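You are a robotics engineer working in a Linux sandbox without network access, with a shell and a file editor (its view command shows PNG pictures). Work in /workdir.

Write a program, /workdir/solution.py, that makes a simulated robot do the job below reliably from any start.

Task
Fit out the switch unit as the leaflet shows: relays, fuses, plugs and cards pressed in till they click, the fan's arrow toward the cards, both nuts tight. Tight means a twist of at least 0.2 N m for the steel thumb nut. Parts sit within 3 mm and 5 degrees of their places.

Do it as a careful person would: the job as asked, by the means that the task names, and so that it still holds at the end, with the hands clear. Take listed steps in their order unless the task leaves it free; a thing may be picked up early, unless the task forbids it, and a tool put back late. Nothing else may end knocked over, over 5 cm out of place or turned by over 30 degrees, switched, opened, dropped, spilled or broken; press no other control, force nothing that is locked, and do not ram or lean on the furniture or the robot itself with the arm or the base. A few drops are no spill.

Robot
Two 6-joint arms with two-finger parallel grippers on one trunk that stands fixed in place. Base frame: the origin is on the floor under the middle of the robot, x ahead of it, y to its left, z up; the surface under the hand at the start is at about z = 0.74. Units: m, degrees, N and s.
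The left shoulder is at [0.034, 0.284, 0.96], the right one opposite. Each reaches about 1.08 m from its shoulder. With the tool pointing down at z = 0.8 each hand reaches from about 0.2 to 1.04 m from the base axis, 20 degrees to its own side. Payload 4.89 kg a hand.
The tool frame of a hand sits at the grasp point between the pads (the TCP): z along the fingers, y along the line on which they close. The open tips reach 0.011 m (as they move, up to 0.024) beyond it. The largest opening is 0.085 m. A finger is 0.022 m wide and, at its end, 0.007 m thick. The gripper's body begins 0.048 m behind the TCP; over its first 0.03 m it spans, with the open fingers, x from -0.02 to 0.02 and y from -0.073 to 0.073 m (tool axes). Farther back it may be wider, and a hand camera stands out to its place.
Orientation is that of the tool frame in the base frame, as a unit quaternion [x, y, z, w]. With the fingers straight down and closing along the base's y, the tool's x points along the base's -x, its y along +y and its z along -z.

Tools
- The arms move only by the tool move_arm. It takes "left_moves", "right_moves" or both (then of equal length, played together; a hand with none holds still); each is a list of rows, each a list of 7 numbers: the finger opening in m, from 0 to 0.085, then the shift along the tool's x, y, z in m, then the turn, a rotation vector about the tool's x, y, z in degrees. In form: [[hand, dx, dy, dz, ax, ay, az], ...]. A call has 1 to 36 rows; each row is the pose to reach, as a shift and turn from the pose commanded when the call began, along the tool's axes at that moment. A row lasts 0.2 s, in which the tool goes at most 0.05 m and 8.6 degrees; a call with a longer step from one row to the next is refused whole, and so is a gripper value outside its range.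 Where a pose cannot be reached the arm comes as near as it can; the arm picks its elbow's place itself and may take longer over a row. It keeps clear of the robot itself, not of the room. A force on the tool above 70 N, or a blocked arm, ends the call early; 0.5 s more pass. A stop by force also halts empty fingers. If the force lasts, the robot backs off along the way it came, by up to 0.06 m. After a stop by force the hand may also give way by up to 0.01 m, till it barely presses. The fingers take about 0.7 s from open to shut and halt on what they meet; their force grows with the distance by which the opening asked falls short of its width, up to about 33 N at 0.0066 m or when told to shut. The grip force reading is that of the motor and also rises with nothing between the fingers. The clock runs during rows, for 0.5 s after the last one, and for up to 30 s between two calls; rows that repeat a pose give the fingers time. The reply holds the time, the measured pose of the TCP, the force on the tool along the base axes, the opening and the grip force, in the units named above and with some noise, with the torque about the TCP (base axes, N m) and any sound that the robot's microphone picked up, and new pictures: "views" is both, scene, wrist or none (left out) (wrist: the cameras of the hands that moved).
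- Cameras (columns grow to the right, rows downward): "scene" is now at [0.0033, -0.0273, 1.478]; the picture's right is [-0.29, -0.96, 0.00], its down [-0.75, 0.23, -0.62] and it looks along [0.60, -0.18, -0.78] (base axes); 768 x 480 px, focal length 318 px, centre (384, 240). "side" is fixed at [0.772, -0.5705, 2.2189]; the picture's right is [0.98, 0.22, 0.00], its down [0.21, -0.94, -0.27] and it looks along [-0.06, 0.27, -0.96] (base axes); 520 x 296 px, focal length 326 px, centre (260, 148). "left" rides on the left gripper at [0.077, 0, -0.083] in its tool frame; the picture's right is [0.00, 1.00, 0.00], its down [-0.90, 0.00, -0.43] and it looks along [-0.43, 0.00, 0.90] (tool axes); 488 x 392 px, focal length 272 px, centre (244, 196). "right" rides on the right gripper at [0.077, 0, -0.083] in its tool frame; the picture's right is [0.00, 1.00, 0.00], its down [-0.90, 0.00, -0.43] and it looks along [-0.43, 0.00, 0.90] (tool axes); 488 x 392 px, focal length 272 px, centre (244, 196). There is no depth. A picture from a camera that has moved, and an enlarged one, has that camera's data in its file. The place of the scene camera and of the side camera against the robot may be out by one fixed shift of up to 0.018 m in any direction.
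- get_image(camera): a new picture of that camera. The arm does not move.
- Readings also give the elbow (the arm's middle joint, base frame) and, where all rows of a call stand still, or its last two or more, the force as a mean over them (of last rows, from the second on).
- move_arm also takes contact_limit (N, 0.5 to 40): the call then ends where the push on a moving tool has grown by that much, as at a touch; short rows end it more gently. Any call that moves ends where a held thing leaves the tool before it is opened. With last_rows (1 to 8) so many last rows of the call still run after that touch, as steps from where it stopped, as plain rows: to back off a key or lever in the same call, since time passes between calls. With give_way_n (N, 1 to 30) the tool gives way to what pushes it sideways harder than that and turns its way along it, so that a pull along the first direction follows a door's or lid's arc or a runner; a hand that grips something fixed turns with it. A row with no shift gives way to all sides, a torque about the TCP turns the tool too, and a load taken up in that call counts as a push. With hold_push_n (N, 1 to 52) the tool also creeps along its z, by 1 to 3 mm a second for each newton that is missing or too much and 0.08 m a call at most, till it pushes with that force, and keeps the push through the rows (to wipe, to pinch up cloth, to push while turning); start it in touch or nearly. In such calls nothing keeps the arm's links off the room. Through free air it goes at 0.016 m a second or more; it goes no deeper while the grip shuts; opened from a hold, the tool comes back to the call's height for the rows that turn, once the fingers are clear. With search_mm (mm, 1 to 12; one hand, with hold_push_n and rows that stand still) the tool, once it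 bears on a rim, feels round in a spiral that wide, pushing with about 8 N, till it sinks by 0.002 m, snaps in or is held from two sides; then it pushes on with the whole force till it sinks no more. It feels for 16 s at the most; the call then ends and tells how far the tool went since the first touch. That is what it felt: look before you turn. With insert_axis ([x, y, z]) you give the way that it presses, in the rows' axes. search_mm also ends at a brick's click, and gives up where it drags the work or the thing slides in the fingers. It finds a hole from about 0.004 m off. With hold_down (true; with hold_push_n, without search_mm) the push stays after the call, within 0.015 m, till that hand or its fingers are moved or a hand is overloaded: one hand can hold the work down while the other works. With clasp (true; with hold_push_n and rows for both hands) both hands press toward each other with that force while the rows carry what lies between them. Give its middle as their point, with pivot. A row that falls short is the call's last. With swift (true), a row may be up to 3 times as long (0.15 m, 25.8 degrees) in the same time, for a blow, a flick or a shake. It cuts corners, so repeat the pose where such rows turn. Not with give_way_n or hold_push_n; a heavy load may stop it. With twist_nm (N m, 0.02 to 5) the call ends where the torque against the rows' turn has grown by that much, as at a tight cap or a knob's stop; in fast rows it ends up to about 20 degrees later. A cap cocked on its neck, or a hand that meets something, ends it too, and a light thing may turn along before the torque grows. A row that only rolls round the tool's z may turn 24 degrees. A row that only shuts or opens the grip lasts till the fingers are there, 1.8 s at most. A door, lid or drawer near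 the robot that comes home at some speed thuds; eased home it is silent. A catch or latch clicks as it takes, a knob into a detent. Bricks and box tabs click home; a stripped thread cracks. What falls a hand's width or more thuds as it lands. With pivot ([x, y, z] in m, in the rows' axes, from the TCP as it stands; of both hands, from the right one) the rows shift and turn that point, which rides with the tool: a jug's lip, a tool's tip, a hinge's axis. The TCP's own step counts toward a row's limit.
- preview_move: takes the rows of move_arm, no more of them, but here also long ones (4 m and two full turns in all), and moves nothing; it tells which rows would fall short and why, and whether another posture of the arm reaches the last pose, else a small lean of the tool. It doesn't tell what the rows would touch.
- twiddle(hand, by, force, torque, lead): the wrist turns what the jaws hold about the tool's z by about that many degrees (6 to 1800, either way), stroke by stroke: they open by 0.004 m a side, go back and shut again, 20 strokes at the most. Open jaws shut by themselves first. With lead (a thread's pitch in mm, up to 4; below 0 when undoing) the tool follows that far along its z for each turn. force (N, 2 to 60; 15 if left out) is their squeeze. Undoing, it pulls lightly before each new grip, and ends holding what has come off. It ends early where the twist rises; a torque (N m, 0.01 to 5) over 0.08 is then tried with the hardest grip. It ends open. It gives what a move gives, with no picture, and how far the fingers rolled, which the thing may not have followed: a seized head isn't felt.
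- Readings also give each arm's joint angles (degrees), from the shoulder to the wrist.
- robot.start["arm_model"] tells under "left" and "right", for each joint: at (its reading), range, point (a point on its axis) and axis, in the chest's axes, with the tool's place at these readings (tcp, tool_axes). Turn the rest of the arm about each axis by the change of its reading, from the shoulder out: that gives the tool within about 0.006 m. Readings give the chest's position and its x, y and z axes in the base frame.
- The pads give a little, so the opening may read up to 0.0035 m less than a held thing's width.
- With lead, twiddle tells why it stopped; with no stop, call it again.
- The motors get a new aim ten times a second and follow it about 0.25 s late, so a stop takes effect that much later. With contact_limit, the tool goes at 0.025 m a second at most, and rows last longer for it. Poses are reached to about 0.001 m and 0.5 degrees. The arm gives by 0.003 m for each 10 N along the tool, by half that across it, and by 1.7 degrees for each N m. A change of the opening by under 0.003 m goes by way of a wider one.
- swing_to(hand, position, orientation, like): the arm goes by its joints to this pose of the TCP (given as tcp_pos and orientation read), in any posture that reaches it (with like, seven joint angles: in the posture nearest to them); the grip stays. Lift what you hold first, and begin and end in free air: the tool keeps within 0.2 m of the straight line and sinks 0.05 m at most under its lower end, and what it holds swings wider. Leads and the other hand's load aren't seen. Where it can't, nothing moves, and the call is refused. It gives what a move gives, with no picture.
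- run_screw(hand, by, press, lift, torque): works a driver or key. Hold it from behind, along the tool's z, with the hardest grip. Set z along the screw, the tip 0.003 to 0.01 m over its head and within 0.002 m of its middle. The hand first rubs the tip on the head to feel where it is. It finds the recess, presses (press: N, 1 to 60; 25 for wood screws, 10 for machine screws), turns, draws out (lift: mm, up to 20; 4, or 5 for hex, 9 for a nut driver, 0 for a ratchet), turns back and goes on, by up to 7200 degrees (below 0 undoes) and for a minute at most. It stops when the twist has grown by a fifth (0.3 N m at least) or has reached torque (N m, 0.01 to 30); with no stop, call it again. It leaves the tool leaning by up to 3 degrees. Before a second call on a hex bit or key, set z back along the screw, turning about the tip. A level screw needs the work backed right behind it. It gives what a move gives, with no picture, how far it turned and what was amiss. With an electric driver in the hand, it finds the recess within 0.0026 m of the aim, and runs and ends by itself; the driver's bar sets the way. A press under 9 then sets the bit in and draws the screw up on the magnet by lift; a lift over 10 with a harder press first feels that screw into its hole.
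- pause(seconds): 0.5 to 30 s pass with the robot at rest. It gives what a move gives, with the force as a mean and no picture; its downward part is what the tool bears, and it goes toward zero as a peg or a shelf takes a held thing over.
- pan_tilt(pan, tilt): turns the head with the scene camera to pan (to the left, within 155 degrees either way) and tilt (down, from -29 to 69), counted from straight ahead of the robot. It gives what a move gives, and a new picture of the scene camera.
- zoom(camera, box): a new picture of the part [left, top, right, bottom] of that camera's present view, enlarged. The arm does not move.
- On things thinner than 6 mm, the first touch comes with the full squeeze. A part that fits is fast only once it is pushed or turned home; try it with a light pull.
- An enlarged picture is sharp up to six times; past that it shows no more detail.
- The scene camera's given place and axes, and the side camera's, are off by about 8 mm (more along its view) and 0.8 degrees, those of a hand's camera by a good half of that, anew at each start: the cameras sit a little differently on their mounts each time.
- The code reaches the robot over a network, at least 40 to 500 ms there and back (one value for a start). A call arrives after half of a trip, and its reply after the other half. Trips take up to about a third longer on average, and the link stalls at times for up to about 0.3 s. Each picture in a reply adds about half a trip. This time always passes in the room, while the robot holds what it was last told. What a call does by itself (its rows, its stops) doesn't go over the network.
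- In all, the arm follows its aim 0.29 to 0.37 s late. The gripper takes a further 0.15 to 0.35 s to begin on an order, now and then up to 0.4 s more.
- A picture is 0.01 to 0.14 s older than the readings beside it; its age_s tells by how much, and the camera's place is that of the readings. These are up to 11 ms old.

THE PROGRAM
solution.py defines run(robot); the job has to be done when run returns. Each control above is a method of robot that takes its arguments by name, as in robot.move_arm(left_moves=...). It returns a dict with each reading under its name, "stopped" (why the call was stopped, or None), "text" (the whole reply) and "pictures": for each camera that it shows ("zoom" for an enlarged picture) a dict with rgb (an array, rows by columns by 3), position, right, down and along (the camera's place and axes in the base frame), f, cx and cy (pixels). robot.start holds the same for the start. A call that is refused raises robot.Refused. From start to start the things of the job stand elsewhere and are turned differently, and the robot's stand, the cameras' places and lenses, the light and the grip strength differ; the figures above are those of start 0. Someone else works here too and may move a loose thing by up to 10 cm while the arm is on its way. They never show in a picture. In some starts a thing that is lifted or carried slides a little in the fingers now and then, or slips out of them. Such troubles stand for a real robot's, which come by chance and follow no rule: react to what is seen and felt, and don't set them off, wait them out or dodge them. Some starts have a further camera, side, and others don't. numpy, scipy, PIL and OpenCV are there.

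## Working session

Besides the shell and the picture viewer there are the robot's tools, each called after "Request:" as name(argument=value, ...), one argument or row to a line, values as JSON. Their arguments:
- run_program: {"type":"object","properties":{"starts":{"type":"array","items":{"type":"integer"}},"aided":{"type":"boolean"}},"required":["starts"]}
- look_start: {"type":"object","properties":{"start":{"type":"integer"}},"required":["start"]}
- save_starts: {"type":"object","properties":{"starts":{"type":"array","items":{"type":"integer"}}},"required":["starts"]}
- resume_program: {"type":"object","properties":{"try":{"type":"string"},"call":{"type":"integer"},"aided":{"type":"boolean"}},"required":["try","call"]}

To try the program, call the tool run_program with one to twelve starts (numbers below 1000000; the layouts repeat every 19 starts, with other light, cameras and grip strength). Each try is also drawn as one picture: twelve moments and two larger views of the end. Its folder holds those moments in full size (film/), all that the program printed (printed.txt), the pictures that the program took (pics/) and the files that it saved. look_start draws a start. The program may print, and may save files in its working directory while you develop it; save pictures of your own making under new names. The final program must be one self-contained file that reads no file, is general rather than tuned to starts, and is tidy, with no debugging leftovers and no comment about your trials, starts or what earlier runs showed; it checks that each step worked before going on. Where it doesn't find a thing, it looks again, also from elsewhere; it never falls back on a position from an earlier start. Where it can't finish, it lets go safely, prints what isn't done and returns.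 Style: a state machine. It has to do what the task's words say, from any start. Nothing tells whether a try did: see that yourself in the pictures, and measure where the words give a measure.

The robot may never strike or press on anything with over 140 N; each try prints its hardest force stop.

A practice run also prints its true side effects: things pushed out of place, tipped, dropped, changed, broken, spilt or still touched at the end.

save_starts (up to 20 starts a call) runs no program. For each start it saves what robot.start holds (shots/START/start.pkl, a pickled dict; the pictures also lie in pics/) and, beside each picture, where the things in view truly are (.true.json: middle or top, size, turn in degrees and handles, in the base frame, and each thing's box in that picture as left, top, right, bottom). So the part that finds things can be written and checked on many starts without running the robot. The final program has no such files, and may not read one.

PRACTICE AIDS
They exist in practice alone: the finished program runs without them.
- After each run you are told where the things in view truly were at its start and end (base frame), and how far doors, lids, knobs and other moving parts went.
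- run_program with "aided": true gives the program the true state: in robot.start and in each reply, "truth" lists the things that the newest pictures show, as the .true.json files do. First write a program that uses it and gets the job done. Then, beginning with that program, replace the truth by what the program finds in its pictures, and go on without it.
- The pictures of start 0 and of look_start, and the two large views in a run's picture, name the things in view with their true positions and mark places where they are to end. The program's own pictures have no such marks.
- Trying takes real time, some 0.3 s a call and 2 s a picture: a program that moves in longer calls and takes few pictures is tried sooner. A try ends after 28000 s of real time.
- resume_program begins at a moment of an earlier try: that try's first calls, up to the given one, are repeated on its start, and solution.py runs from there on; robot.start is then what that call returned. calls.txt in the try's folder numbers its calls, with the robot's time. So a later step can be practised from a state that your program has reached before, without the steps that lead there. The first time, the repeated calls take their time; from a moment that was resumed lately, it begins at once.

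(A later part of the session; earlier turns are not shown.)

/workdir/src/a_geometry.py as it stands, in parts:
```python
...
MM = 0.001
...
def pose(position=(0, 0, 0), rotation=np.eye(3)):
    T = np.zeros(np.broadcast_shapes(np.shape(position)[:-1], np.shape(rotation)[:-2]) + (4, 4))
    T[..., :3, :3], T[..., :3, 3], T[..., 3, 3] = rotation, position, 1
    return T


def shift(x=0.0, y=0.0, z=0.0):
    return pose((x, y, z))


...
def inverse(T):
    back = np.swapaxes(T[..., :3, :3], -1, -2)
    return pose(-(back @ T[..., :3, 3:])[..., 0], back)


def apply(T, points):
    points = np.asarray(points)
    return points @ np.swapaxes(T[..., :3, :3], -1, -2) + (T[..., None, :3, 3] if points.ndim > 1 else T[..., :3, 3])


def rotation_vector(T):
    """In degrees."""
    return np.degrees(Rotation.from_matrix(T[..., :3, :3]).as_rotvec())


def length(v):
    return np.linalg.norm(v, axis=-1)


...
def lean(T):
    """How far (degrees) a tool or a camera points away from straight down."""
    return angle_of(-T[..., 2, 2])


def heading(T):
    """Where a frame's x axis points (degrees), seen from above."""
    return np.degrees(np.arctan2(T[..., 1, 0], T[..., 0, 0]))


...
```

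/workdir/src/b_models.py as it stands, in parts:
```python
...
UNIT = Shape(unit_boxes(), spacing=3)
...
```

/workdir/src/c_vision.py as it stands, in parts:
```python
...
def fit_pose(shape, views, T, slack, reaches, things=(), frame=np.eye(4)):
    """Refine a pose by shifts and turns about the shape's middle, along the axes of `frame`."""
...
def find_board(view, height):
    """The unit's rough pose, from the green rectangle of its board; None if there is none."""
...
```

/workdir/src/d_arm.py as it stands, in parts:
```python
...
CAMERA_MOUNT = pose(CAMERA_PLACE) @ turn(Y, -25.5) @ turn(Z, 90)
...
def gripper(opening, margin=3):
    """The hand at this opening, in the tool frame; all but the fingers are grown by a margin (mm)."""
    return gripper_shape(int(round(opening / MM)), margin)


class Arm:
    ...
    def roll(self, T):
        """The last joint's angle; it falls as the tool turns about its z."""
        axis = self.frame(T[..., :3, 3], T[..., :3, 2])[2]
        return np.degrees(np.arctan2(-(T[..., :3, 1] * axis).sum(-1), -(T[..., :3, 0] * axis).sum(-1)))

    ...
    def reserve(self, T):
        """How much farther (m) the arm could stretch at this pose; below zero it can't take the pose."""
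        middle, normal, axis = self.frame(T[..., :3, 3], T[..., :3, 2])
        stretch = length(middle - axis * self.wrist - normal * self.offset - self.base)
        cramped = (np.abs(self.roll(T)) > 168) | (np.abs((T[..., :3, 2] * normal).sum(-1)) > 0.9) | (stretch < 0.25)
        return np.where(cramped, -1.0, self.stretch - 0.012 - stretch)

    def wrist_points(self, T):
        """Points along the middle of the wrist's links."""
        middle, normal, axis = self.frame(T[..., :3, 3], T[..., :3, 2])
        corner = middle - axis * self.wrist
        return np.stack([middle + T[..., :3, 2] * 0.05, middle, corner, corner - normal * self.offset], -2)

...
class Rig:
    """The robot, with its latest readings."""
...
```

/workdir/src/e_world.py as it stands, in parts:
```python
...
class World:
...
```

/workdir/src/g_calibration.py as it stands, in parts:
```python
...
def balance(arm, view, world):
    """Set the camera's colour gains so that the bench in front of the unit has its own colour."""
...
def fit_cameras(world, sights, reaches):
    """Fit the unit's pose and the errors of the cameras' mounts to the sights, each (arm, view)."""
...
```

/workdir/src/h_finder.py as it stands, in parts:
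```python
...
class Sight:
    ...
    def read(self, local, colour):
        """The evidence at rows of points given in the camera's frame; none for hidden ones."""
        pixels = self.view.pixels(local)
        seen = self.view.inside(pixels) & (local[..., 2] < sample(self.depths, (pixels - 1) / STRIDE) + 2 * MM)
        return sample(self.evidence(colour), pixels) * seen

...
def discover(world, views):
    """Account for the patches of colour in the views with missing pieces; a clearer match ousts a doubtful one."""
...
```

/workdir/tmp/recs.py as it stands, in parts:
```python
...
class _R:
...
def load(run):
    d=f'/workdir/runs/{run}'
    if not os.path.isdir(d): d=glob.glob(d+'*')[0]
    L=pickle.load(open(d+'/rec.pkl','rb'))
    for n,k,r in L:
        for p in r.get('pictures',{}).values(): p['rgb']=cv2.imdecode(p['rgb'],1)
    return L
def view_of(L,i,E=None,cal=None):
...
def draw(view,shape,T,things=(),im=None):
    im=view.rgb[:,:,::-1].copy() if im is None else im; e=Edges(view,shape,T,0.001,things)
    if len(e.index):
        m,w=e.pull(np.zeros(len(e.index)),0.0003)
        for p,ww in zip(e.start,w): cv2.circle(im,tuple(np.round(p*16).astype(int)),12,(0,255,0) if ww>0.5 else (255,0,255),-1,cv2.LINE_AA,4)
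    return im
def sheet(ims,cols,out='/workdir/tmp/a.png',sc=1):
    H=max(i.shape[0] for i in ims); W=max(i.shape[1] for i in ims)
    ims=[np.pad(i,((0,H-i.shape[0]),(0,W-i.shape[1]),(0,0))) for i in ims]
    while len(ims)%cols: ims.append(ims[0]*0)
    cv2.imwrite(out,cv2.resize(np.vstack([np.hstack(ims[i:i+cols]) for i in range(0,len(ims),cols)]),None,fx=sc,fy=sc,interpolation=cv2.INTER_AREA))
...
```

Request:
run_program(
  starts=[20,22,23,24,26,28,33,34,19,25,30,31],
  aided=true,
)

```text
start 20: the program ran to its end; ended at 195 s after 133 calls; force stops 0; side effects: none; picture: runs/012_start20/film.png
truly, at the start (base frame, m): black fan cassette middle [0.465, 0.067, 0.77], turned -35.0 degrees; grey air filter middle [0.75, -0.194, 0.774], turned -93.0 degrees; blue retaining bar middle [0.637, -0.077, 0.745], turned -93.0 degrees; orange relay middle [0.436, 0.484, 0.763], turned -141.0 degrees; blue relay middle [0.879, 0.556, 0.763], turned 27.0 degrees; orange relay middle [0.535, 0.57, 0.763], turned -81.0 degrees; blue relay middle [0.559, 0.203, 0.763], turned 47.0 degrees; orange blade fuse middle [0.54, 0.649, 0.744], turned 74.0 degrees; red blade fuse middle [0.829, 0.367, 0.744], turned 153.0 degrees; yellow blade fuse middle [0.572, 0.344, 0.744], turned 63.0 degrees; blue blade fuse middle [0.705, 0.689, 0.744], turned 4.0 degrees; long link plug middle [0.788, 0.457, 0.758], turned 131.0 degrees; short link plug middle [0.873, 0.509, 0.758], turned 153.0 degrees; medium link plug middle [0.577, 0.464, 0.758], turned 101.0 degrees; red plug-in card middle [0.754, -0.121, 0.789], turned -93.0 degrees; white plug-in card middle [0.752, -0.158, 0.789], turned -93.0 degrees
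truly, at the end (base frame, m): black fan cassette middle [0.465, 0.067, 0.77], turned -35.0 degrees; grey air filter middle [0.75, -0.194, 0.774], turned -93.0 degrees; blue retaining bar middle [0.637, -0.077, 0.745], turned -93.0 degrees; orange relay middle [0.436, 0.484, 0.763], turned -141.0 degrees; blue relay middle [0.879, 0.556, 0.763], turned 27.0 degrees; orange relay middle [0.535, 0.57, 0.763], turned -81.0 degrees; blue relay middle [0.559, 0.203, 0.763], turned 47.0 degrees; orange blade fuse middle [0.54, 0.649, 0.744], turned 74.0 degrees; red blade fuse middle [0.829, 0.367, 0.744], turned 153.0 degrees; yellow blade fuse middle [0.572, 0.344, 0.744], turned 63.0 degrees; blue blade fuse middle [0.705, 0.689, 0.744], turned 4.0 degrees; long link plug middle [0.788, 0.457, 0.758], turned 131.0 degrees; short link plug middle [0.873, 0.509, 0.758], turned 153.0 degrees; medium link plug middle [0.577, 0.464, 0.758], turned 101.0 degrees; red plug-in card middle [0.754, -0.121, 0.789], turned -93.0 degrees; white plug-in card middle [0.752, -0.158, 0.789], turned -93.0 degrees
unit [0.7049 0.249  0.7703] t 36.4
23 t 84.8
missing [] t 84.8
t 194.8

start 22: the program ran to its end; ended at 190 s after 141 calls; force stops 0; side effects: none; picture: runs/012_start22/film.png
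truly, at the start (base frame, m): black fan cassette middle [0.452, -0.379, 0.77], turned 111.0 degrees; grey air filter middle [0.7, -0.553, 0.774], turned -94.0 degrees; blue retaining bar middle [0.597, -0.436, 0.745], turned -77.0 degrees; orange relay middle [0.827, 0.058, 0.763], turned 153.0 degrees; blue relay middle [0.783, 0.267, 0.763], turned -28.0 degrees; orange relay middle [0.779, 0.026, 0.763], turned 157.0 degrees; blue relay middle [0.486, 0.109, 0.763], turned 32.0 degrees; orange blade fuse middle [0.43, -0.011, 0.744], turned 50.0 degrees; red blade fuse middle [0.539, 0.003, 0.744], turned -178.0 degrees; yellow blade fuse middle [0.538, -0.057, 0.744], turned 111.0 degrees; blue blade fuse middle [0.554, 0.313, 0.744], turned -152.0 degrees; long link plug middle [0.495, 0.173, 0.758], turned -132.0 degrees; short link plug middle [0.517, 0.266, 0.758], turned -67.0 degrees; medium link plug middle [0.903, 0.086, 0.758], turned -81.0 degrees; red plug-in card middle [0.705, -0.48, 0.789], turned -94.0 degrees; white plug-in card middle [0.702, -0.517, 0.789], turned -94.0 degrees
truly, at the end (base frame, m): black fan cassette middle [0.452, -0.379, 0.77], turned 111.0 degrees; grey air filter middle [0.7, -0.553, 0.774], turned -94.0 degrees; blue retaining bar middle [0.597, -0.436, 0.745], turned -77.0 degrees; orange relay middle [0.827, 0.058, 0.763], turned 153.0 degrees; blue relay middle [0.783, 0.267, 0.763], turned -28.0 degrees; orange relay middle [0.779, 0.026, 0.763], turned 157.0 degrees; blue relay middle [0.486, 0.109, 0.763], turned 32.0 degrees; orange blade fuse middle [0.43, -0.011, 0.744], turned 50.0 degrees; red blade fuse middle [0.539, 0.003, 0.744], turned -178.0 degrees; yellow blade fuse middle [0.538, -0.057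, 0.744], turned 111.0 degrees; blue blade fuse middle [0.554, 0.313, 0.744], turned -152.0 degrees; long link plug middle [0.495, 0.173, 0.758], turned -132.0 degrees; short link plug middle [0.517, 0.266, 0.758], turned -67.0 degrees; medium link plug middle [0.903, 0.086, 0.758], turned -81.0 degrees; red plug-in card middle [0.705, -0.48, 0.789], turned -94.0 degrees; white plug-in card middle [0.702, -0.517, 0.789], turned -94.0 degrees
unit [ 0.6549 -0.151   0.7711] t 35.8
26 t 90.0
missing [] t 90.0
t 189.3

start 23: the program ran to its end; ended at 214 s after 135 calls; force stops 0; side effects: none; picture: runs/012_start23/film.png
truly, at the start (base frame, m): black fan cassette middle [0.728, -0.496, 0.77], turned -135.0 degrees; grey air filter middle [0.832, -0.385, 0.774], turned -90.0 degrees; blue retaining bar middle [0.692, -0.336, 0.745], turned -89.0 degrees; orange relay middle [0.867, 0.207, 0.763], turned -5.0 degrees; blue relay middle [0.637, 0.094, 0.763], turned 60.0 degrees; orange relay middle [0.941, 0.163, 0.763], turned -139.0 degrees; blue relay middle [0.588, 0.416, 0.763], turned 179.0 degrees; orange blade fuse middle [0.553, 0.038, 0.744], turned 24.0 degrees; red blade fuse middle [0.643, 0.409, 0.744], turned 152.0 degrees; yellow blade fuse middle [0.796, 0.202, 0.744], turned -88.0 degrees; blue blade fuse middle [0.636, 0.264, 0.744], turned 2.0 degrees; long link plug middle [0.896, 0.341, 0.758], turned -32.0 degrees; short link plug middle [0.572, 0.16, 0.758], turned -119.0 degrees; medium link plug middle [0.893, 0.409, 0.758], turned 30.0 degrees; red plug-in card middle [0.832, -0.312, 0.789], turned -90.0 degrees; white plug-in card middle [0.832, -0.349, 0.789], turned -90.0 degrees
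truly, at the end (base frame, m): black fan cassette middle [0.728, -0.496, 0.77], turned -135.0 degrees; grey air filter middle [0.832, -0.385, 0.774], turned -90.0 degrees; blue retaining bar middle [0.692, -0.336, 0.745], turned -89.0 degrees; orange relay middle [0.867, 0.207, 0.763], turned -5.0 degrees; blue relay middle [0.637, 0.094, 0.763], turned 60.0 degrees; orange relay middle [0.941, 0.163, 0.763], turned -139.0 degrees; blue relay middle [0.588, 0.416, 0.763], turned 179.0 degrees; orange blade fuse middle [0.553, 0.038, 0.744], turned 24.0 degrees; red blade fuse middle [0.643, 0.409, 0.744], turned 152.0 degrees; yellow blade fuse middle [0.796, 0.202, 0.744], turned -88.0 degrees; blue blade fuse middle [0.636, 0.264, 0.744], turned 2.0 degrees; long link plug middle [0.896, 0.341, 0.758], turned -32.0 degrees; short link plug middle [0.572, 0.16, 0.758], turned -119.0 degrees; medium link plug middle [0.893, 0.409, 0.758], turned 30.0 degrees; red plug-in card middle [0.832, -0.312, 0.789], turned -90.0 degrees; white plug-in card middle [0.832, -0.349, 0.789], turned -90.0 degrees
unit [ 0.7553 -0.0008  0.7699] t 35.0
25 t 89.1
missing ['nut'] t 89.1
t 213.2

start 24: the program ran to its end; ended at 226 s after 139 calls; force stops 0; side effects: none; picture: runs/012_start24/film.png
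truly, at the start (base frame, m): black fan cassette middle [0.533, -0.298, 0.77], turned -18.0 degrees; grey air filter middle [0.716, -0.336, 0.774], turned -84.0 degrees; blue retaining bar middle [0.594, -0.29, 0.745], turned -81.0 degrees; orange relay middle [0.535, 0.354, 0.763], turned 39.0 degrees; blue relay middle [0.478, 0.152, 0.763], turned -109.0 degrees; orange relay middle [0.502, 0.508, 0.763], turned -156.0 degrees; blue relay middle [0.488, 0.209, 0.763], turned -55.0 degrees; orange blade fuse middle [0.504, 0.064, 0.744], turned -131.0 degrees; red blade fuse middle [0.6, 0.265, 0.744], turned -20.0 degrees; yellow blade fuse middle [0.465, 0.358, 0.744], turned -45.0 degrees; blue blade fuse middle [0.725, 0.252, 0.744], turned 51.0 degrees; long link plug middle [0.833, 0.497, 0.758], turned -97.0 degrees; short link plug middle [0.487, 0.271, 0.758], turned -174.0 degrees; medium link plug middle [0.859, 0.427, 0.758], turned -10.0 degrees; red plug-in card middle [0.709, -0.263, 0.789], turned -84.0 degrees; white plug-in card middle [0.712, -0.299, 0.789], turned -84.0 degrees
truly, at the end (base frame, m): black fan cassette middle [0.533, -0.298, 0.77], turned -18.0 degrees; grey air filter middle [0.716, -0.336, 0.774], turned -84.0 degrees; blue retaining bar middle [0.594, -0.29, 0.745], turned -81.0 degrees; orange relay middle [0.535, 0.354, 0.763], turned 39.0 degrees; blue relay middle [0.478, 0.152, 0.763], turned -109.0 degrees; orange relay middle [0.502, 0.508, 0.763], turned -156.0 degrees; blue relay middle [0.488, 0.209, 0.763], turned -55.0 degrees; orange blade fuse middle [0.504, 0.064, 0.744], turned -131.0 degrees; red blade fuse middle [0.6, 0.265, 0.744], turned -20.0 degrees; yellow blade fuse middle [0.465, 0.358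, 0.744], turned -45.0 degrees; blue blade fuse middle [0.725, 0.252, 0.744], turned 51.0 degrees; long link plug middle [0.833, 0.497, 0.758], turned -97.0 degrees; short link plug middle [0.487, 0.271, 0.758], turned -174.0 degrees; medium link plug middle [0.859, 0.427, 0.758], turned -10.0 degrees; red plug-in card middle [0.709, -0.263, 0.789], turned -84.0 degrees; white plug-in card middle [0.712, -0.299, 0.789], turned -84.0 degrees
unit [0.655  0.0494 0.7701] t 42.0
26 t 104.7
missing [] t 104.7
t 224.9

start 26: the program ran to its end; ended at 210 s after 136 calls; force stops 0; side effects: none; picture: runs/012_start26/film.png
truly, at the start (base frame, m): black fan cassette middle [0.461, -0.505, 0.77], turned 57.0 degrees; grey air filter middle [0.698, -0.416, 0.774], turned -101.0 degrees; blue retaining bar middle [0.613, -0.424, 0.745], turned -84.0 degrees; orange relay middle [0.706, 0.408, 0.763], turned -1.0 degrees; blue relay middle [0.364, 0.171, 0.763], turned -80.0 degrees; orange relay middle [0.854, 0.277, 0.763], turned 163.0 degrees; blue relay middle [0.542, -0.048, 0.763], turned 72.0 degrees; orange blade fuse middle [0.449, 0.102, 0.744], turned -51.0 degrees; red blade fuse middle [0.442, 0.277, 0.744], turned 119.0 degrees; yellow blade fuse middle [0.816, 0.1, 0.744], turned -123.0 degrees; blue blade fuse middle [0.477, -0.029, 0.744], turned -102.0 degrees; long link plug middle [0.802, 0.218, 0.758], turned -66.0 degrees; short link plug middle [0.628, 0.145, 0.758], turned -44.0 degrees; medium link plug middle [0.789, 0.268, 0.758], turned 76.0 degrees; red plug-in card middle [0.712, -0.344, 0.789], turned -101.0 degrees; white plug-in card middle [0.705, -0.381, 0.789], turned -101.0 degrees
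truly, at the end (base frame, m): black fan cassette middle [0.461, -0.505, 0.77], turned 57.0 degrees; grey air filter middle [0.698, -0.416, 0.774], turned -101.0 degrees; blue retaining bar middle [0.613, -0.424, 0.745], turned -84.0 degrees; orange relay middle [0.706, 0.408, 0.763], turned -1.0 degrees; blue relay middle [0.364, 0.171, 0.763], turned -80.0 degrees; orange relay middle [0.854, 0.277, 0.763], turned 163.0 degrees; blue relay middle [0.542, -0.048, 0.763], turned 72.0 degrees; orange blade fuse middle [0.449, 0.102, 0.744], turned -51.0 degrees; red blade fuse middle [0.442, 0.277, 0.744], turned 119.0 degrees; yellow blade fuse middle [0.816, 0.1, 0.744], turned -123.0 degrees; blue blade fuse middle [0.477, -0.029, 0.744], turned -102.0 degrees; long link plug middle [0.802, 0.218, 0.758], turned -66.0 degrees; short link plug middle [0.628, 0.145, 0.758], turned -44.0 degrees; medium link plug middle [0.789, 0.268, 0.758], turned 76.0 degrees; red plug-in card middle [0.712, -0.344, 0.789], turned -101.0 degrees; white plug-in card middle [0.705, -0.381, 0.789], turned -101.0 degrees
unit [ 0.6548 -0.0509  0.7702] t 33.9
23 t 86.7
missing [] t 86.7
t 209.4

start 28: the program ran to its end; ended at 179 s after 138 calls; force stops 0; side effects: none; picture: runs/012_start28/film.png
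truly, at the start (base frame, m): black fan cassette middle [0.463, -0.358, 0.77], turned -54.0 degrees; grey air filter middle [0.76, -0.41, 0.774], turned -90.0 degrees; blue retaining bar middle [0.589, -0.44, 0.745], turned -6.0 degrees; orange relay middle [0.873, 0.206, 0.763], turned -22.0 degrees; blue relay middle [0.944, 0.292, 0.763], turned 116.0 degrees; orange relay middle [0.863, 0.428, 0.763], turned -176.0 degrees; blue relay middle [0.594, 0.115, 0.763], turned -99.0 degrees; orange blade fuse middle [0.487, 0.276, 0.744], turned -1.0 degrees; red blade fuse middle [0.449, 0.111, 0.744], turned 64.0 degrees; yellow blade fuse middle [0.876, 0.291, 0.744], turned -161.0 degrees; blue blade fuse middle [0.748, 0.201, 0.744], turned -169.0 degrees; long link plug middle [0.541, 0.07, 0.758], turned 130.0 degrees; short link plug middle [0.556, 0.392, 0.758], turned 55.0 degrees; medium link plug middle [0.579, 0.452, 0.758], turned 155.0 degrees; red plug-in card middle [0.76, -0.337, 0.789], turned -90.0 degrees; white plug-in card middle [0.76, -0.374, 0.789], turned -90.0 degrees
truly, at the end (base frame, m): black fan cassette middle [0.463, -0.358, 0.77], turned -54.0 degrees; grey air filter middle [0.76, -0.41, 0.774], turned -90.0 degrees; blue retaining bar middle [0.589, -0.44, 0.745], turned -6.0 degrees; orange relay middle [0.873, 0.206, 0.763], turned -22.0 degrees; blue relay middle [0.944, 0.292, 0.763], turned 116.0 degrees; orange relay middle [0.863, 0.428, 0.763], turned -176.0 degrees; blue relay middle [0.594, 0.115, 0.763], turned -99.0 degrees; orange blade fuse middle [0.487, 0.276, 0.744], turned -1.0 degrees; red blade fuse middle [0.449, 0.111, 0.744], turned 64.0 degrees; yellow blade fuse middle [0.876, 0.291, 0.744],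 turned -161.0 degrees; blue blade fuse middle [0.748, 0.201, 0.744], turned -169.0 degrees; long link plug middle [0.541, 0.07, 0.758], turned 130.0 degrees; short link plug middle [0.556, 0.392, 0.758], turned 55.0 degrees; medium link plug middle [0.579, 0.452, 0.758], turned 155.0 degrees; red plug-in card middle [0.76, -0.337, 0.789], turned -90.0 degrees; white plug-in card middle [0.76, -0.374, 0.789], turned -90.0 degrees
unit [ 0.7051 -0.0009  0.7698] t 34.8
24 t 78.9
missing [] t 78.9
t 178.8

start 33: the program ran to its end; ended at 223 s after 140 calls; force stops 0; side effects: none; picture: runs/012_start33/film.png
truly, at the start (base frame, m): black fan cassette middle [0.63, -0.442, 0.77], turned -171.0 degrees; grey air filter middle [0.764, -0.434, 0.774], turned -87.0 degrees; blue retaining bar middle [0.684, -0.395, 0.745], turned -90.0 degrees; orange relay middle [0.571, 0.155, 0.763], turned 59.0 degrees; blue relay middle [0.839, 0.158, 0.763], turned 53.0 degrees; orange relay middle [0.908, 0.324, 0.763], turned -86.0 degrees; blue relay middle [0.533, 0.332, 0.763], turned 159.0 degrees; orange blade fuse middle [0.878, 0.409, 0.744], turned 130.0 degrees; red blade fuse middle [0.716, 0.414, 0.744], turned -135.0 degrees; yellow blade fuse middle [0.762, 0.154, 0.744], turned 172.0 degrees; blue blade fuse middle [0.528, 0.21, 0.744], turned 98.0 degrees; long link plug middle [0.549, 0.383, 0.758], turned 81.0 degrees; short link plug middle [0.867, 0.273, 0.758], turned 169.0 degrees; medium link plug middle [0.454, 0.148, 0.758], turned 51.0 degrees; red plug-in card middle [0.761, -0.361, 0.789], turned -87.0 degrees; white plug-in card middle [0.762, -0.398, 0.789], turned -87.0 degrees
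truly, at the end (base frame, m): black fan cassette middle [0.63, -0.442, 0.77], turned -171.0 degrees; grey air filter middle [0.764, -0.434, 0.774], turned -87.0 degrees; blue retaining bar middle [0.684, -0.395, 0.745], turned -90.0 degrees; orange relay middle [0.571, 0.155, 0.763], turned 59.0 degrees; blue relay middle [0.839, 0.158, 0.763], turned 53.0 degrees; orange relay middle [0.908, 0.324, 0.763], turned -86.0 degrees; blue relay middle [0.533, 0.332, 0.763], turned 159.0 degrees; orange blade fuse middle [0.878, 0.409, 0.744], turned 130.0 degrees; red blade fuse middle [0.716, 0.414, 0.744], turned -135.0 degrees; yellow blade fuse middle [0.762, 0.154, 0.744], turned 172.0 degrees; blue blade fuse middle [0.528, 0.21, 0.744], turned 98.0 degrees; long link plug middle [0.549, 0.383, 0.758], turned 81.0 degrees; short link plug middle [0.867, 0.273, 0.758], turned 169.0 degrees; medium link plug middle [0.454, 0.148, 0.758], turned 51.0 degrees; red plug-in card middle [0.761, -0.361, 0.789], turned -87.0 degrees; white plug-in card middle [0.762, -0.398, 0.789], turned -87.0 degrees
unit [ 0.7048 -0.0509  0.7707] t 40.0
26 t 101.7
missing [] t 101.7
t 221.9

start 34: the program crashed; ended at 36 s after 22 calls; force stops 0; side effects: none; picture: runs/012_start34/film.png
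truly, at the start (base frame, m): black fan cassette middle [0.618, -0.443, 0.77], turned 153.0 degrees; grey air filter middle [0.759, -0.359, 0.774], turned -81.0 degrees; blue retaining bar middle [0.505, -0.201, 0.745], turned 82.0 degrees; orange relay middle [0.858, 0.482, 0.763], turned 128.0 degrees; blue relay middle [0.545, 0.391, 0.763], turned -80.0 degrees; orange relay middle [0.906, 0.401, 0.763], turned -116.0 degrees; blue relay middle [0.902, 0.26, 0.763], turned 38.0 degrees; orange blade fuse middle [0.873, 0.343, 0.744], turned -139.0 degrees; red blade fuse middle [0.559, 0.319, 0.744], turned 159.0 degrees; yellow blade fuse middle [0.635, 0.255, 0.744], turned 81.0 degrees; blue blade fuse middle [0.525, 0.184, 0.744], turned -165.0 degrees; long link plug middle [0.541, 0.493, 0.758], turned 44.0 degrees; short link plug middle [0.837, 0.171, 0.758], turned 66.0 degrees; medium link plug middle [0.886, 0.208, 0.758], turned -175.0 degrees; red plug-in card middle [0.749, -0.286, 0.789], turned -81.0 degrees; white plug-in card middle [0.754, -0.323, 0.789], turned -81.0 degrees
truly, at the end (base frame, m): black fan cassette middle [0.618, -0.443, 0.77], turned 153.0 degrees; grey air filter middle [0.759, -0.359, 0.774], turned -81.0 degrees; blue retaining bar middle [0.505, -0.201, 0.745], turned 82.0 degrees; orange relay middle [0.858, 0.482, 0.763], turned 128.0 degrees; blue relay middle [0.545, 0.391, 0.763], turned -80.0 degrees; orange relay middle [0.906, 0.401, 0.763], turned -116.0 degrees; blue relay middle [0.902, 0.26, 0.763], turned 38.0 degrees; orange blade fuse middle [0.873, 0.343, 0.744], turned -139.0 degrees; red blade fuse middle [0.559, 0.319, 0.744], turned 159.0 degrees; yellow blade fuse middle [0.635, 0.255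, 0.744], turned 81.0 degrees; blue blade fuse middle [0.525, 0.184, 0.744], turned -165.0 degrees; long link plug middle [0.541, 0.493, 0.758], turned 44.0 degrees; short link plug middle [0.837, 0.171, 0.758], turned 66.0 degrees; medium link plug middle [0.886, 0.208, 0.758], turned -175.0 degrees; red plug-in card middle [0.749, -0.286, 0.789], turned -81.0 degrees; white plug-in card middle [0.754, -0.323, 0.789], turned -81.0 degrees
Traceback (most recent call last):
  File "solution.py", line 1355, in run
    try: main(r)
         ~~~~^^^
  File "solution.py", line 1360, in main
    views=calibrate(pilot)
  File "solution.py", line 1030, in calibrate
    raise Setback("the unit doesn't look as it should")
<run_path>.Setback: the unit doesn't look as it should

start 19: the program ran to its end; ended at 243 s after 124 calls; force stops 0; side effects: none; picture: runs/012_start19/film.png
truly, at the start (base frame, m): black fan cassette middle [0.568, -0.233, 0.77], turned 25.0 degrees; grey air filter middle [0.661, -0.529, 0.774], turned -111.0 degrees; blue retaining bar middle [0.586, -0.647, 0.745], turned 37.0 degrees; orange relay middle [0.863, 0.017, 0.763], turned -25.0 degrees; blue relay middle [0.698, 0.311, 0.751], turned -95.0 degrees; orange relay middle [0.915, 0.175, 0.763], turned -118.0 degrees; blue relay middle [0.83, 0.218, 0.763], turned -147.0 degrees; orange blade fuse middle [0.985, 0.095, 0.744], turned 27.0 degrees; red blade fuse middle [0.551, -0.024, 0.744], turned -29.0 degrees; yellow blade fuse middle [0.567, 0.288, 0.744], turned 164.0 degrees; blue blade fuse middle [0.702, 0.054, 0.748], turned -84.0 degrees; long link plug middle [0.468, 0.199, 0.758], turned 13.0 degrees; short link plug middle [0.777, 0.044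, 0.758], turned -61.0 degrees; medium link plug middle [0.563, 0.047, 0.758], turned -5.0 degrees; red plug-in card middle [0.687, -0.461, 0.789], turned -111.0 degrees; white plug-in card middle [0.674, -0.495, 0.789], turned -111.0 degrees
truly, at the end (base frame, m): black fan cassette middle [0.568, -0.233, 0.77], turned 25.0 degrees; grey air filter middle [0.661, -0.529, 0.774], turned -111.0 degrees; blue retaining bar middle [0.586, -0.647, 0.745], turned 37.0 degrees; orange relay middle [0.863, 0.017, 0.763], turned -25.0 degrees; blue relay middle [0.698, 0.311, 0.751], turned -95.0 degrees; orange relay middle [0.915, 0.175, 0.763], turned -118.0 degrees; blue relay middle [0.83, 0.218, 0.763], turned -147.0 degrees; orange blade fuse middle [0.985, 0.095, 0.744], turned 27.0 degrees; red blade fuse middle [0.551, -0.024, 0.744], turned -29.0 degrees; yellow blade fuse middle [0.567, 0.288, 0.744], turned 164.0 degrees; blue blade fuse middle [0.702, 0.054, 0.748], turned -84.0 degrees; long link plug middle [0.468, 0.199, 0.758], turned 13.0 degrees; short link plug middle [0.777, 0.044, 0.758], turned -61.0 degrees; medium link plug middle [0.563, 0.047, 0.758], turned -5.0 degrees; red plug-in card middle [0.687, -0.461, 0.789], turned -111.0 degrees; white plug-in card middle [0.674, -0.495, 0.789], turned -111.0 degrees
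unit [ 0.7051 -0.1506  0.7702] t 44.7
24 t 105.1
missing ['long plug', 'short plug', 'medium plug'] t 105.1
t 242.1

start 25: the program did not end by itself; ended at 138 s after 64 calls; force stops 0; side effects: none; picture: runs/012_start25/film.png
truly, at the start (base frame, m): black fan cassette middle [0.471, -0.273, 0.77], turned 78.0 degrees; grey air filter middle [0.716, -0.354, 0.774], turned -88.0 degrees; blue retaining bar middle [0.589, -0.297, 0.745], turned -93.0 degrees; orange relay middle [0.522, 0.415, 0.763], turned -20.0 degrees; blue relay middle [0.613, 0.508, 0.763], turned 65.0 degrees; orange relay middle [0.47, 0.144, 0.763], turned -132.0 degrees; blue relay middle [0.412, 0.25, 0.763], turned 131.0 degrees; orange blade fuse middle [0.892, 0.404, 0.744], turned 91.0 degrees; red blade fuse middle [0.644, 0.249, 0.749], turned -24.0 degrees; yellow blade fuse middle [0.54, 0.105, 0.744], turned -9.0 degrees; blue blade fuse middle [0.538, 0.175, 0.744], turned -144.0 degrees; long link plug middle [0.894, 0.29, 0.758], turned 140.0 degrees; short link plug middle [0.864, 0.35, 0.758], turned 138.0 degrees; medium link plug middle [0.845, 0.253, 0.758], turned 177.0 degrees; red plug-in card middle [0.713, -0.281, 0.789], turned -88.0 degrees; white plug-in card middle [0.715, -0.318, 0.789], turned -88.0 degrees
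truly, at the end (base frame, m): black fan cassette middle [0.471, -0.273, 0.77], turned 78.0 degrees; grey air filter middle [0.716, -0.354, 0.774], turned -88.0 degrees; blue retaining bar middle [0.589, -0.297, 0.745], turned -93.0 degrees; orange relay middle [0.522, 0.415, 0.763], turned -20.0 degrees; blue relay middle [0.613, 0.508, 0.763], turned 65.0 degrees; orange relay middle [0.47, 0.144, 0.763], turned -132.0 degrees; blue relay middle [0.412, 0.25, 0.763], turned 131.0 degrees; orange blade fuse middle [0.892, 0.404, 0.744], turned 91.0 degrees; red blade fuse middle [0.644, 0.249, 0.749], turned -24.0 degrees; yellow blade fuse middle [0.54, 0.105, 0.744], turned -9.0 degrees; blue blade fuse middle [0.538, 0.175, 0.744], turned -144.0 degrees; long link plug middle [0.894, 0.29, 0.758], turned 140.0 degrees; short link plug middle [0.864, 0.35, 0.758], turned 138.0 degrees; medium link plug middle [0.845, 0.253, 0.758], turned 177.0 degrees; red plug-in card middle [0.713, -0.281, 0.789], turned -88.0 degrees; white plug-in card middle [0.715, -0.318, 0.789], turned -88.0 degrees
unit [0.6552 0.0488 0.7704] t 42.3
27 t 113.7
missing ['nut', 'nut'] t 113.7

start 30: the program did not end by itself; ended at 147 s after 91 calls; force stops 0; side effects: none; picture: runs/012_start30/film.png
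truly, at the start (base frame, m): black fan cassette middle [0.473, -0.107, 0.77], turned 58.0 degrees; grey air filter middle [0.711, -0.369, 0.774], turned -97.0 degrees; blue retaining bar middle [0.438, -0.427, 0.745], turned -11.0 degrees; orange relay middle [0.849, 0.239, 0.763], turned -143.0 degrees; blue relay middle [0.468, 0.264, 0.763], turned -163.0 degrees; orange relay middle [0.581, 0.448, 0.763], turned -116.0 degrees; blue relay middle [0.446, 0.207, 0.763], turned -56.0 degrees; orange blade fuse middle [0.478, 0.016, 0.744], turned 40.0 degrees; red blade fuse middle [0.669, 0.203, 0.747], turned -149.0 degrees; yellow blade fuse middle [0.843, 0.337, 0.744], turned -112.0 degrees; blue blade fuse middle [0.582, 0.202, 0.744], turned -18.0 degrees; long link plug middle [0.878, 0.155, 0.758], turned 52.0 degrees; short link plug middle [0.418, 0.07, 0.758], turned 10.0 degrees; medium link plug middle [0.451, 0.359, 0.758], turned -166.0 degrees; red plug-in card middle [0.72, -0.296, 0.789], turned -97.0 degrees; white plug-in card middle [0.716, -0.333, 0.789], turned -97.0 degrees
truly, at the end (base frame, m): black fan cassette middle [0.473, -0.107, 0.77], turned 58.0 degrees; grey air filter middle [0.711, -0.369, 0.774], turned -97.0 degrees; blue retaining bar middle [0.438, -0.427, 0.745], turned -11.0 degrees; orange relay middle [0.849, 0.239, 0.763], turned -143.0 degrees; blue relay middle [0.468, 0.264, 0.763], turned -163.0 degrees; orange relay middle [0.581, 0.448, 0.763], turned -116.0 degrees; blue relay middle [0.446, 0.207, 0.763], turned -56.0 degrees; orange blade fuse middle [0.478, 0.016, 0.744], turned 40.0 degrees; red blade fuse middle [0.669, 0.203, 0.747], turned -149.0 degrees; yellow blade fuse middle [0.843, 0.337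, 0.744], turned -112.0 degrees; blue blade fuse middle [0.582, 0.202, 0.744], turned -18.0 degrees; long link plug middle [0.878, 0.155, 0.758], turned 52.0 degrees; short link plug middle [0.418, 0.07, 0.758], turned 10.0 degrees; medium link plug middle [0.451, 0.359, 0.758], turned -166.0 degrees; red plug-in card middle [0.72, -0.296, 0.789], turned -97.0 degrees; white plug-in card middle [0.716, -0.333, 0.789], turned -97.0 degrees
unit [ 0.655  -0.001   0.7701] t 36.6
26 t 91.1
missing ['long plug'] t 91.1

start 31: the program ran to its end; ended at 198 s after 136 calls; force stops 0; side effects: none; picture: runs/012_start31/film.png
truly, at the start (base frame, m): black fan cassette middle [0.652, -0.215, 0.77], turned -15.0 degrees; grey air filter middle [0.724, -0.438, 0.774], turned -86.0 degrees; blue retaining bar middle [0.557, -0.486, 0.745], turned 68.0 degrees; orange relay middle [0.455, 0.38, 0.763], turned 39.0 degrees; blue relay middle [0.466, 0.155, 0.763], turned -158.0 degrees; orange relay middle [0.871, 0.204, 0.763], turned 161.0 degrees; blue relay middle [0.823, 0.19, 0.763], turned 123.0 degrees; orange blade fuse middle [0.5, 0.091, 0.744], turned 171.0 degrees; red blade fuse middle [0.527, 0.301, 0.744], turned -166.0 degrees; yellow blade fuse middle [0.702, 0.205, 0.747], turned -81.0 degrees; blue blade fuse middle [0.61, 0.357, 0.744], turned 106.0 degrees; long link plug middle [0.597, 0.014, 0.758], turned -167.0 degrees; short link plug middle [0.554, 0.098, 0.758], turned 168.0 degrees; medium link plug middle [0.946, 0.345, 0.758], turned -159.0 degrees; red plug-in card middle [0.719, -0.365, 0.789], turned -86.0 degrees; white plug-in card middle [0.721, -0.401, 0.789], turned -86.0 degrees
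truly, at the end (base frame, m): black fan cassette middle [0.652, -0.215, 0.77], turned -15.0 degrees; grey air filter middle [0.721, -0.438, 0.774], turned -85.0 degrees; blue retaining bar middle [0.557, -0.486, 0.745], turned 68.0 degrees; orange relay middle [0.455, 0.38, 0.763], turned 39.0 degrees; blue relay middle [0.466, 0.155, 0.763], turned -158.0 degrees; orange relay middle [0.871, 0.204, 0.763], turned 161.0 degrees; blue relay middle [0.823, 0.19, 0.763], turned 123.0 degrees; orange blade fuse middle [0.5, 0.091, 0.744], turned 171.0 degrees; red blade fuse middle [0.527, 0.301, 0.744], turned -166.0 degrees; yellow blade fuse middle [0.702, 0.205, 0.747], turned -81.0 degrees; blue blade fuse middle [0.61, 0.357, 0.744], turned 106.0 degrees; long link plug middle [0.597, 0.014, 0.758], turned -167.0 degrees; short link plug middle [0.554, 0.098, 0.758], turned 168.0 degrees; medium link plug middle [0.946, 0.345, 0.758], turned -159.0 degrees; red plug-in card middle [0.714, -0.365, 0.789], turned -85.0 degrees; white plug-in card middle [0.717, -0.401, 0.789], turned -85.0 degrees
unit [ 0.705  -0.0008  0.7694] t 34.9
22 t 80.5
missing [] t 80.5
t 197.3
```

```bash
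cd /workdir; ls runs/012_start25 runs/012_start30; tail -3 runs/012_start25/calls.txt | cut -c1-300; dmesg 2>/dev/null | tail -3; cat /sys/fs/cgroup/memory.events /sys/fs/cgroup/memory.peak /sys/fs/cgroup/memory.max 2>/dev/null
cat > tmp/t1.py <<'E'
exec(open('/workdir/tmp/recs.py').read())
L=load('012_start31'); last=None
for i,(n,k,r) in enumerate(L):
    for t in r.get('truth') or []:
        if t['name']=='red plug-in card' and t['centre']!=last: last=t['centre']; print(i,n,last)
    if n=='move_arm':
        f=max(length(np.array(r[h+'_force'])) for h in('left','right'))
        if f>2.5 or r['stopped'] or r.get('heard'): print(i,f,r['stopped'],r.get('heard'))
L=load('012_start34')
sc=view_of(L,3); U=find_board(sc,0.7702); print('scene',U[:3,3],rotation_vector(U))
rig=Rig(_R(L[0][2])); w=World(U)
for i in (5,15):
    v=view_of(L,i); a=rig.left if i==5 else rig.right; balance(a,v,w); print(a.gains,L[i][1])
cal={a.name:(a.camera_error,a.gains) for a in rig.arms}
v=view_of(L,6,cal=cal)
guesses = [w.unit @ shift(x * MM, y * MM) for x in range(-36, 37, 12) for y in (-20, 0, 20)]
fits = sorted([fit_pose(UNIT, [v], T, (10, 10, 0.01, 0.01, 0.01, 2), (0.012, 0.005)) for T in guesses],key=lambda f:-f[1])
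for T,q in fits[:5]: print(T[:3,3].round(4),heading(T).round(1),round(q,3))
w.unit=fits[0][0]
S=[(rig.left,view_of(L,i,cal=cal)) for i in (6,8,10,12)]
print(fit_cameras(w,S,(0.012, 0.006, 0.003, 0.0015, 0.001)),w.unit[:3,3],rotation_vector(w.unit))
S+=[(rig.right,view_of(L,i,cal=cal)) for i in (16,18,20,22)]
print(fit_cameras(w,S,(0.012, 0.006, 0.003, 0.0015, 0.001)),w.unit[:3,3],rotation_vector(w.unit))
sheet([draw(v,UNIT,w.unit) for a,v in S]+[draw(sc,UNIT,U)[:392,200:688]],3,sc=0.9)
E
python3 tmp/t1.py
```

```text
runs/012_start25:
calls.txt
film
film.png
pics
printed.txt
solution.py

runs/012_start30:
calls.txt
film
film.png
pics
printed.txt
solution.py
62 113.7 s move_arm
63 114.0 s get_image
64 137.8 s move_arm
0 start [0.719, -0.365, 0.789]
50 36.7736318576232 None None
51 move_arm [0.714, -0.365, 0.789]
scene [0.74656942 0.05418271 0.77090421] [ 3.62331812e-05 -3.24804742e-05 -9.06756881e+01]
[1.08374179 1.0897044  1.09075154] {'camera': 'left'}
[1.03508338 1.07251866 1.08332151] {'camera': 'right'}
[0.7245 0.0508 0.7709] -89.9 0.199
[0.7245 0.0503 0.7709] -90.4 0.173
[0.7507 0.0512 0.7709] -89.9 0.131
[0.7672 0.0499 0.7709] -91.7 0.116
[0.7235 0.0177 0.7709] -90.6 0.11
0.19192851790808504 [0.72204153 0.04932049 0.77186589] [ 9.62087873e-05  9.84693208e-05 -8.98774760e+01]
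0.22015466764452343 [0.71889064 0.04915567 0.77085804] [ 9.60685655e-05  9.87079375e-05 -9.00996482e+01]
```

View /workdir/tmp/a.png

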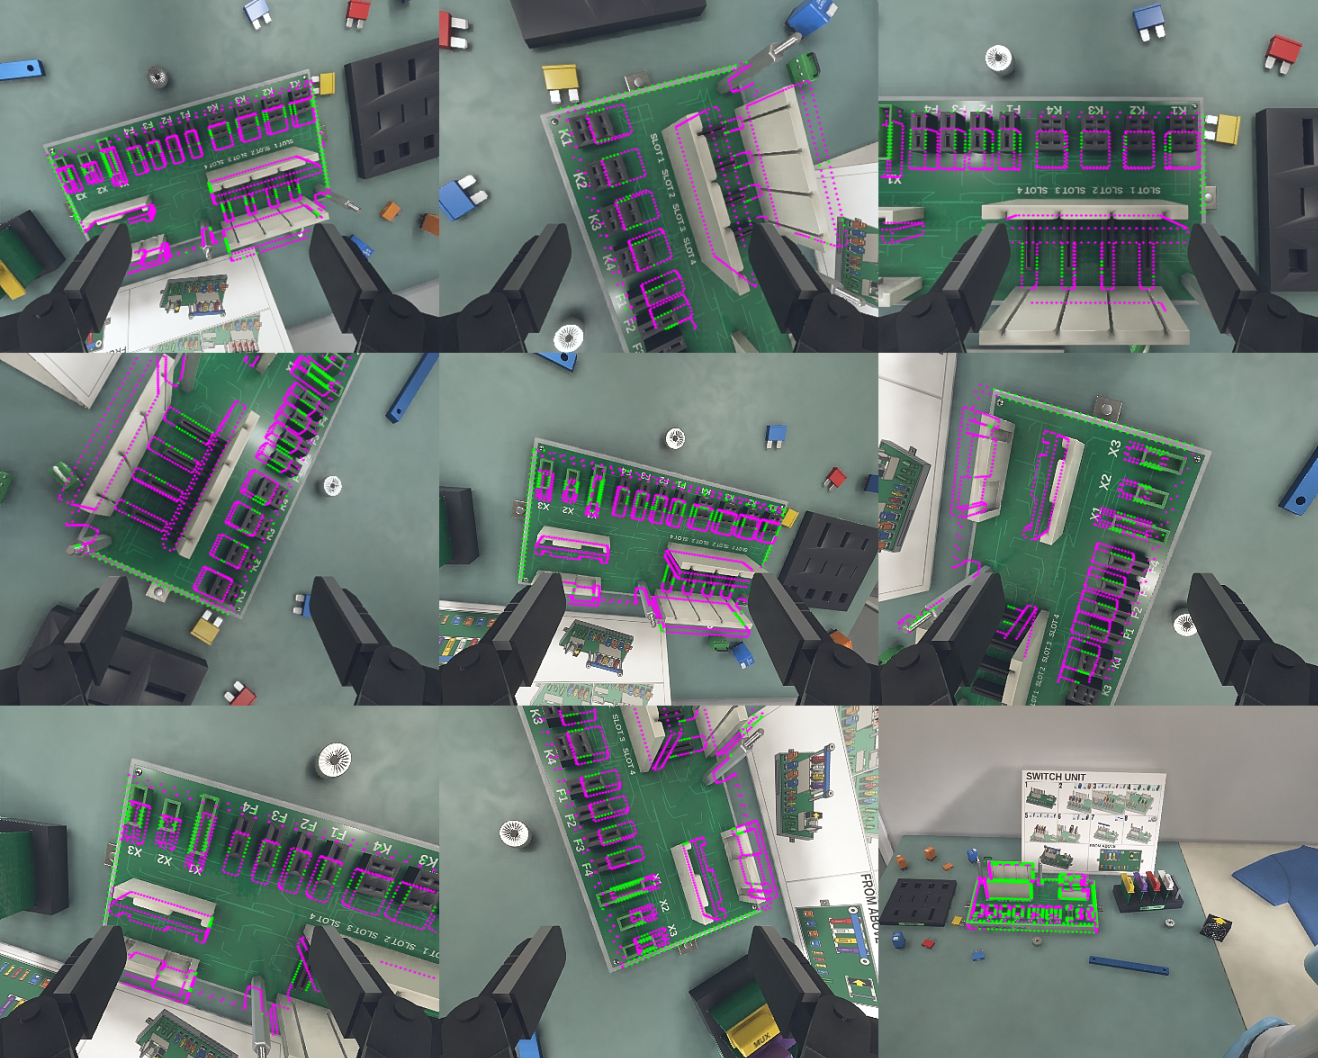

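```bash
cd /workdir; cat > tmp/t1.py <<'E'
import resource
exec(open('/workdir/tmp/recs.py').read())
def log(*a): pass
L=load('012_start31'); C=pickle.load(open('runs/012_start31/cal.pkl','rb')); W=World(C['unit'])
r=L[50][2]; h='left' if 'left_moves' in L[50][1] else 'right'
T=pose(r[h+'_tcp_pos'],Rotation.from_quat(r[h+'_orientation']).as_matrix()); print(h,apply(inverse(W.bench),T[:3,3]),lean(T),lean(T@CAMERA_MOUNT),apply(inverse(W.bench)@T,gripper(0.085,0).points)[:,2].min(),r[h+'_force'])
print('rss',resource.getrusage(0).ru_maxrss/1e3)
idx=[i for i,(n,k,r) in enumerate(L) if n=='get_image' and k['camera']!='scene' and L[i+1][0]!='get_image']
V=[view_of(L,i,cal=C['cal']) for i in idx]; print('rss',resource.getrusage(0).ru_maxrss/1e3)
discover(W,V); print('rss',resource.getrusage(0).ru_maxrss/1e3,{k:m.dtype for k,m in V[0]._masks.items()})
E
python3 tmp/t1.py; free -m
```

```text
right [0.42847736 0.21907888 0.19879506] 27.000361351951568 15.626560277864067 0.17184732702502503 [17.4, -2.5, 32.3]
rss 128.552
rss 188.908
rss 456.188 {'purple': dtype('float32'), 'vivid': dtype('float32'), 'yellow': dtype('float32'), np.str_('grey'): dtype('float32'), 'dark': dtype('float32'), 'red': dtype('float32'), 'black': dtype('float32'), 'green': dtype('float32'), 'blue': dtype('float32'), np.str_('white'): dtype('float32'), 'orange': dtype('float32')}
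               total        used        free      shared  buff/cache   available
Mem:            3984         373        3489          13         343        3611
Swap:              0           0           0
```

```bash
cd /workdir; cat > tmp/t1.py <<'E'
exec(open('/workdir/tmp/recs.py').read())
L=load('012_start31'); rig=Rig(_R(L[0][2]))
for i in (44,46,48,50,52,54):
    r=L[i][2]; 
    if 'right_elbow' not in r: print(i,L[i][0]); continue
    rig.reading=r; a=rig.right; T=a.pose
    print(i,r['right_elbow'],r['right_joint angles'],T[:3,3],T[:3,2].round(2),a.reserve(T).round(3),a.roll(T).round(),r['right_force'],len(L[i][1].get('right_moves',[])),r['time_s']); print(a.wrist_points(T).round(3).tolist())
print(L[50][2]['text'])
import glob
for d in sorted(glob.glob('runs/012*')):
    if os.path.exists(d+'/rec.pkl'):
        L=pickle.load(open(d+'/rec.pkl','rb'))
        print(d,[(i,round(max(length(np.array(r[h+'_force'])) for h in('left','right')),1)) for i,(n,k,r) in enumerate(L) if n=='move_arm' and max(length(np.array(r[h+'_force'])) for h in('left','right'))>2.5],min(r[h+'_elbow'][2] for n,k,r in L if n=='move_arm' for h in('left','right')))
E
python3 tmp/t1.py
```

```text
44 [-0.0236, -0.2882, 1.3534] [-55.7, -21.2, 0.0, 110.2, 89.2, 89.8, -0.4] [ 0.3627 -0.6239  1.1212] [ 0. -0. -1.] 0.337 0.0 [0.1, 0.0, -1.0] 0 58.8
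[[0.362, -0.624, 1.313], [0.362, -0.624, 1.363], [0.305, -0.541, 1.363], [0.195, -0.617, 1.363]]
46 get_image
48 [0.3956, -0.4368, 1.2195] [-4.7, 52.2, 0.0, 35.1, 88.2, 103.8, -64.5] [ 0.8948 -0.4121  1.0046] [-0.01 -0.24 -0.97] 0.026 64.0 [0.0, 0.6, 0.3] 14 70.3
[[0.896, -0.366, 1.191], [0.896, -0.354, 1.24], [0.797, -0.346, 1.238], [0.786, -0.479, 1.238]]
50 [0.3499, -0.4721, 1.2689] [-11.4, 43.8, 0.0, 69.9, 140.0, 83.3, -157.7] [ 0.9241 -0.4293  0.938 ] [ 0.45  0.03 -0.89] 0.135 158.0 [17.4, -2.5, 32.3] 7 72.5
[[0.837, -0.434, 1.109], [0.814, -0.436, 1.154], [0.727, -0.418, 1.109], [0.7, -0.549, 1.109]]
52 [0.0613, -0.4129, 1.3855] [-23.5, -0.3, 0.0, 126.8, 115.4, 115.9, -95.8] [ 0.4098 -0.5413  0.919 ] [-0.33 -0.33 -0.88] 0.438 96.0 [0.6, 0.2, -0.1] 6 77.0
[[0.474, -0.478, 1.089], [0.491, -0.461, 1.133], [0.401, -0.422, 1.152], [0.347, -0.545, 1.152]]
54 [0.2228, -0.3547, 1.3496] [19.1, 24.1, 0.0, 101.7, 152.6, 99.1, -162.9] [ 0.6794 -0.1044  0.9504] [ 0.47 -0.   -0.88] 0.288 163.0 [0.8, -0.2, 0.6] 13 80.5
[[0.589, -0.104, 1.12], [0.565, -0.103, 1.164], [0.481, -0.133, 1.119], [0.525, -0.259, 1.119]]
time_s: 72.5
left_tcp_pos: [0.3646, 0.6269, 1.1115]
left_orientation: [-0.463, 0.886, -0.003, 0.001]
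left_force: [0.3, 0.2, -0.2]
left_wrist_torque: [0.01, 0.03, -0.01]
left_grip_width: 0.0855
left_grasp_force: 0.1
left_joint angles: [-55.7, -20.6, 0.0, 111.2, 90.6, 89.6, -0.5]
left_elbow: [-0.0178, 0.2942, 1.3558]
right_tcp_pos: [0.9241, -0.4293, 0.938]
right_orientation: [0.934, -0.27, 0.22, -0.078]
right_force: [17.4, -2.5, 32.3]
right_wrist_torque: [1.81, 1.57, -1.02]
right_grip_width: 0.0856
right_grasp_force: 1.3
right_joint angles: [-11.4, 43.8, 0.0, 69.9, 140.0, 83.3, -157.7]
right_elbow: [0.3499, -0.4721, 1.2689]
right joints allow a turn about the tool's z of: [330.0, -10.0]
chest position: [-0.0002, 0.0003, 0.96]
chest axes: [[1.0, 0.0, 0.0004], [0.0, 1.0, -0.0004], [-0.0004, 0.0004, 1.0]]
head pan, tilt: [-5.2, 50.4]
runs/012_start19 [] 1.1222
runs/012_start20 [] 1.1243
runs/012_start22 [] 1.1284
runs/012_start23 [] 1.1149
runs/012_start24 [] 1.0993
runs/012_start26 [] 1.1377
runs/012_start28 [] 1.1196
runs/012_start31 [(50, np.float64(36.8))] 1.1264
runs/012_start33 [] 1.1089
runs/012_start34 [] 1.2092
```

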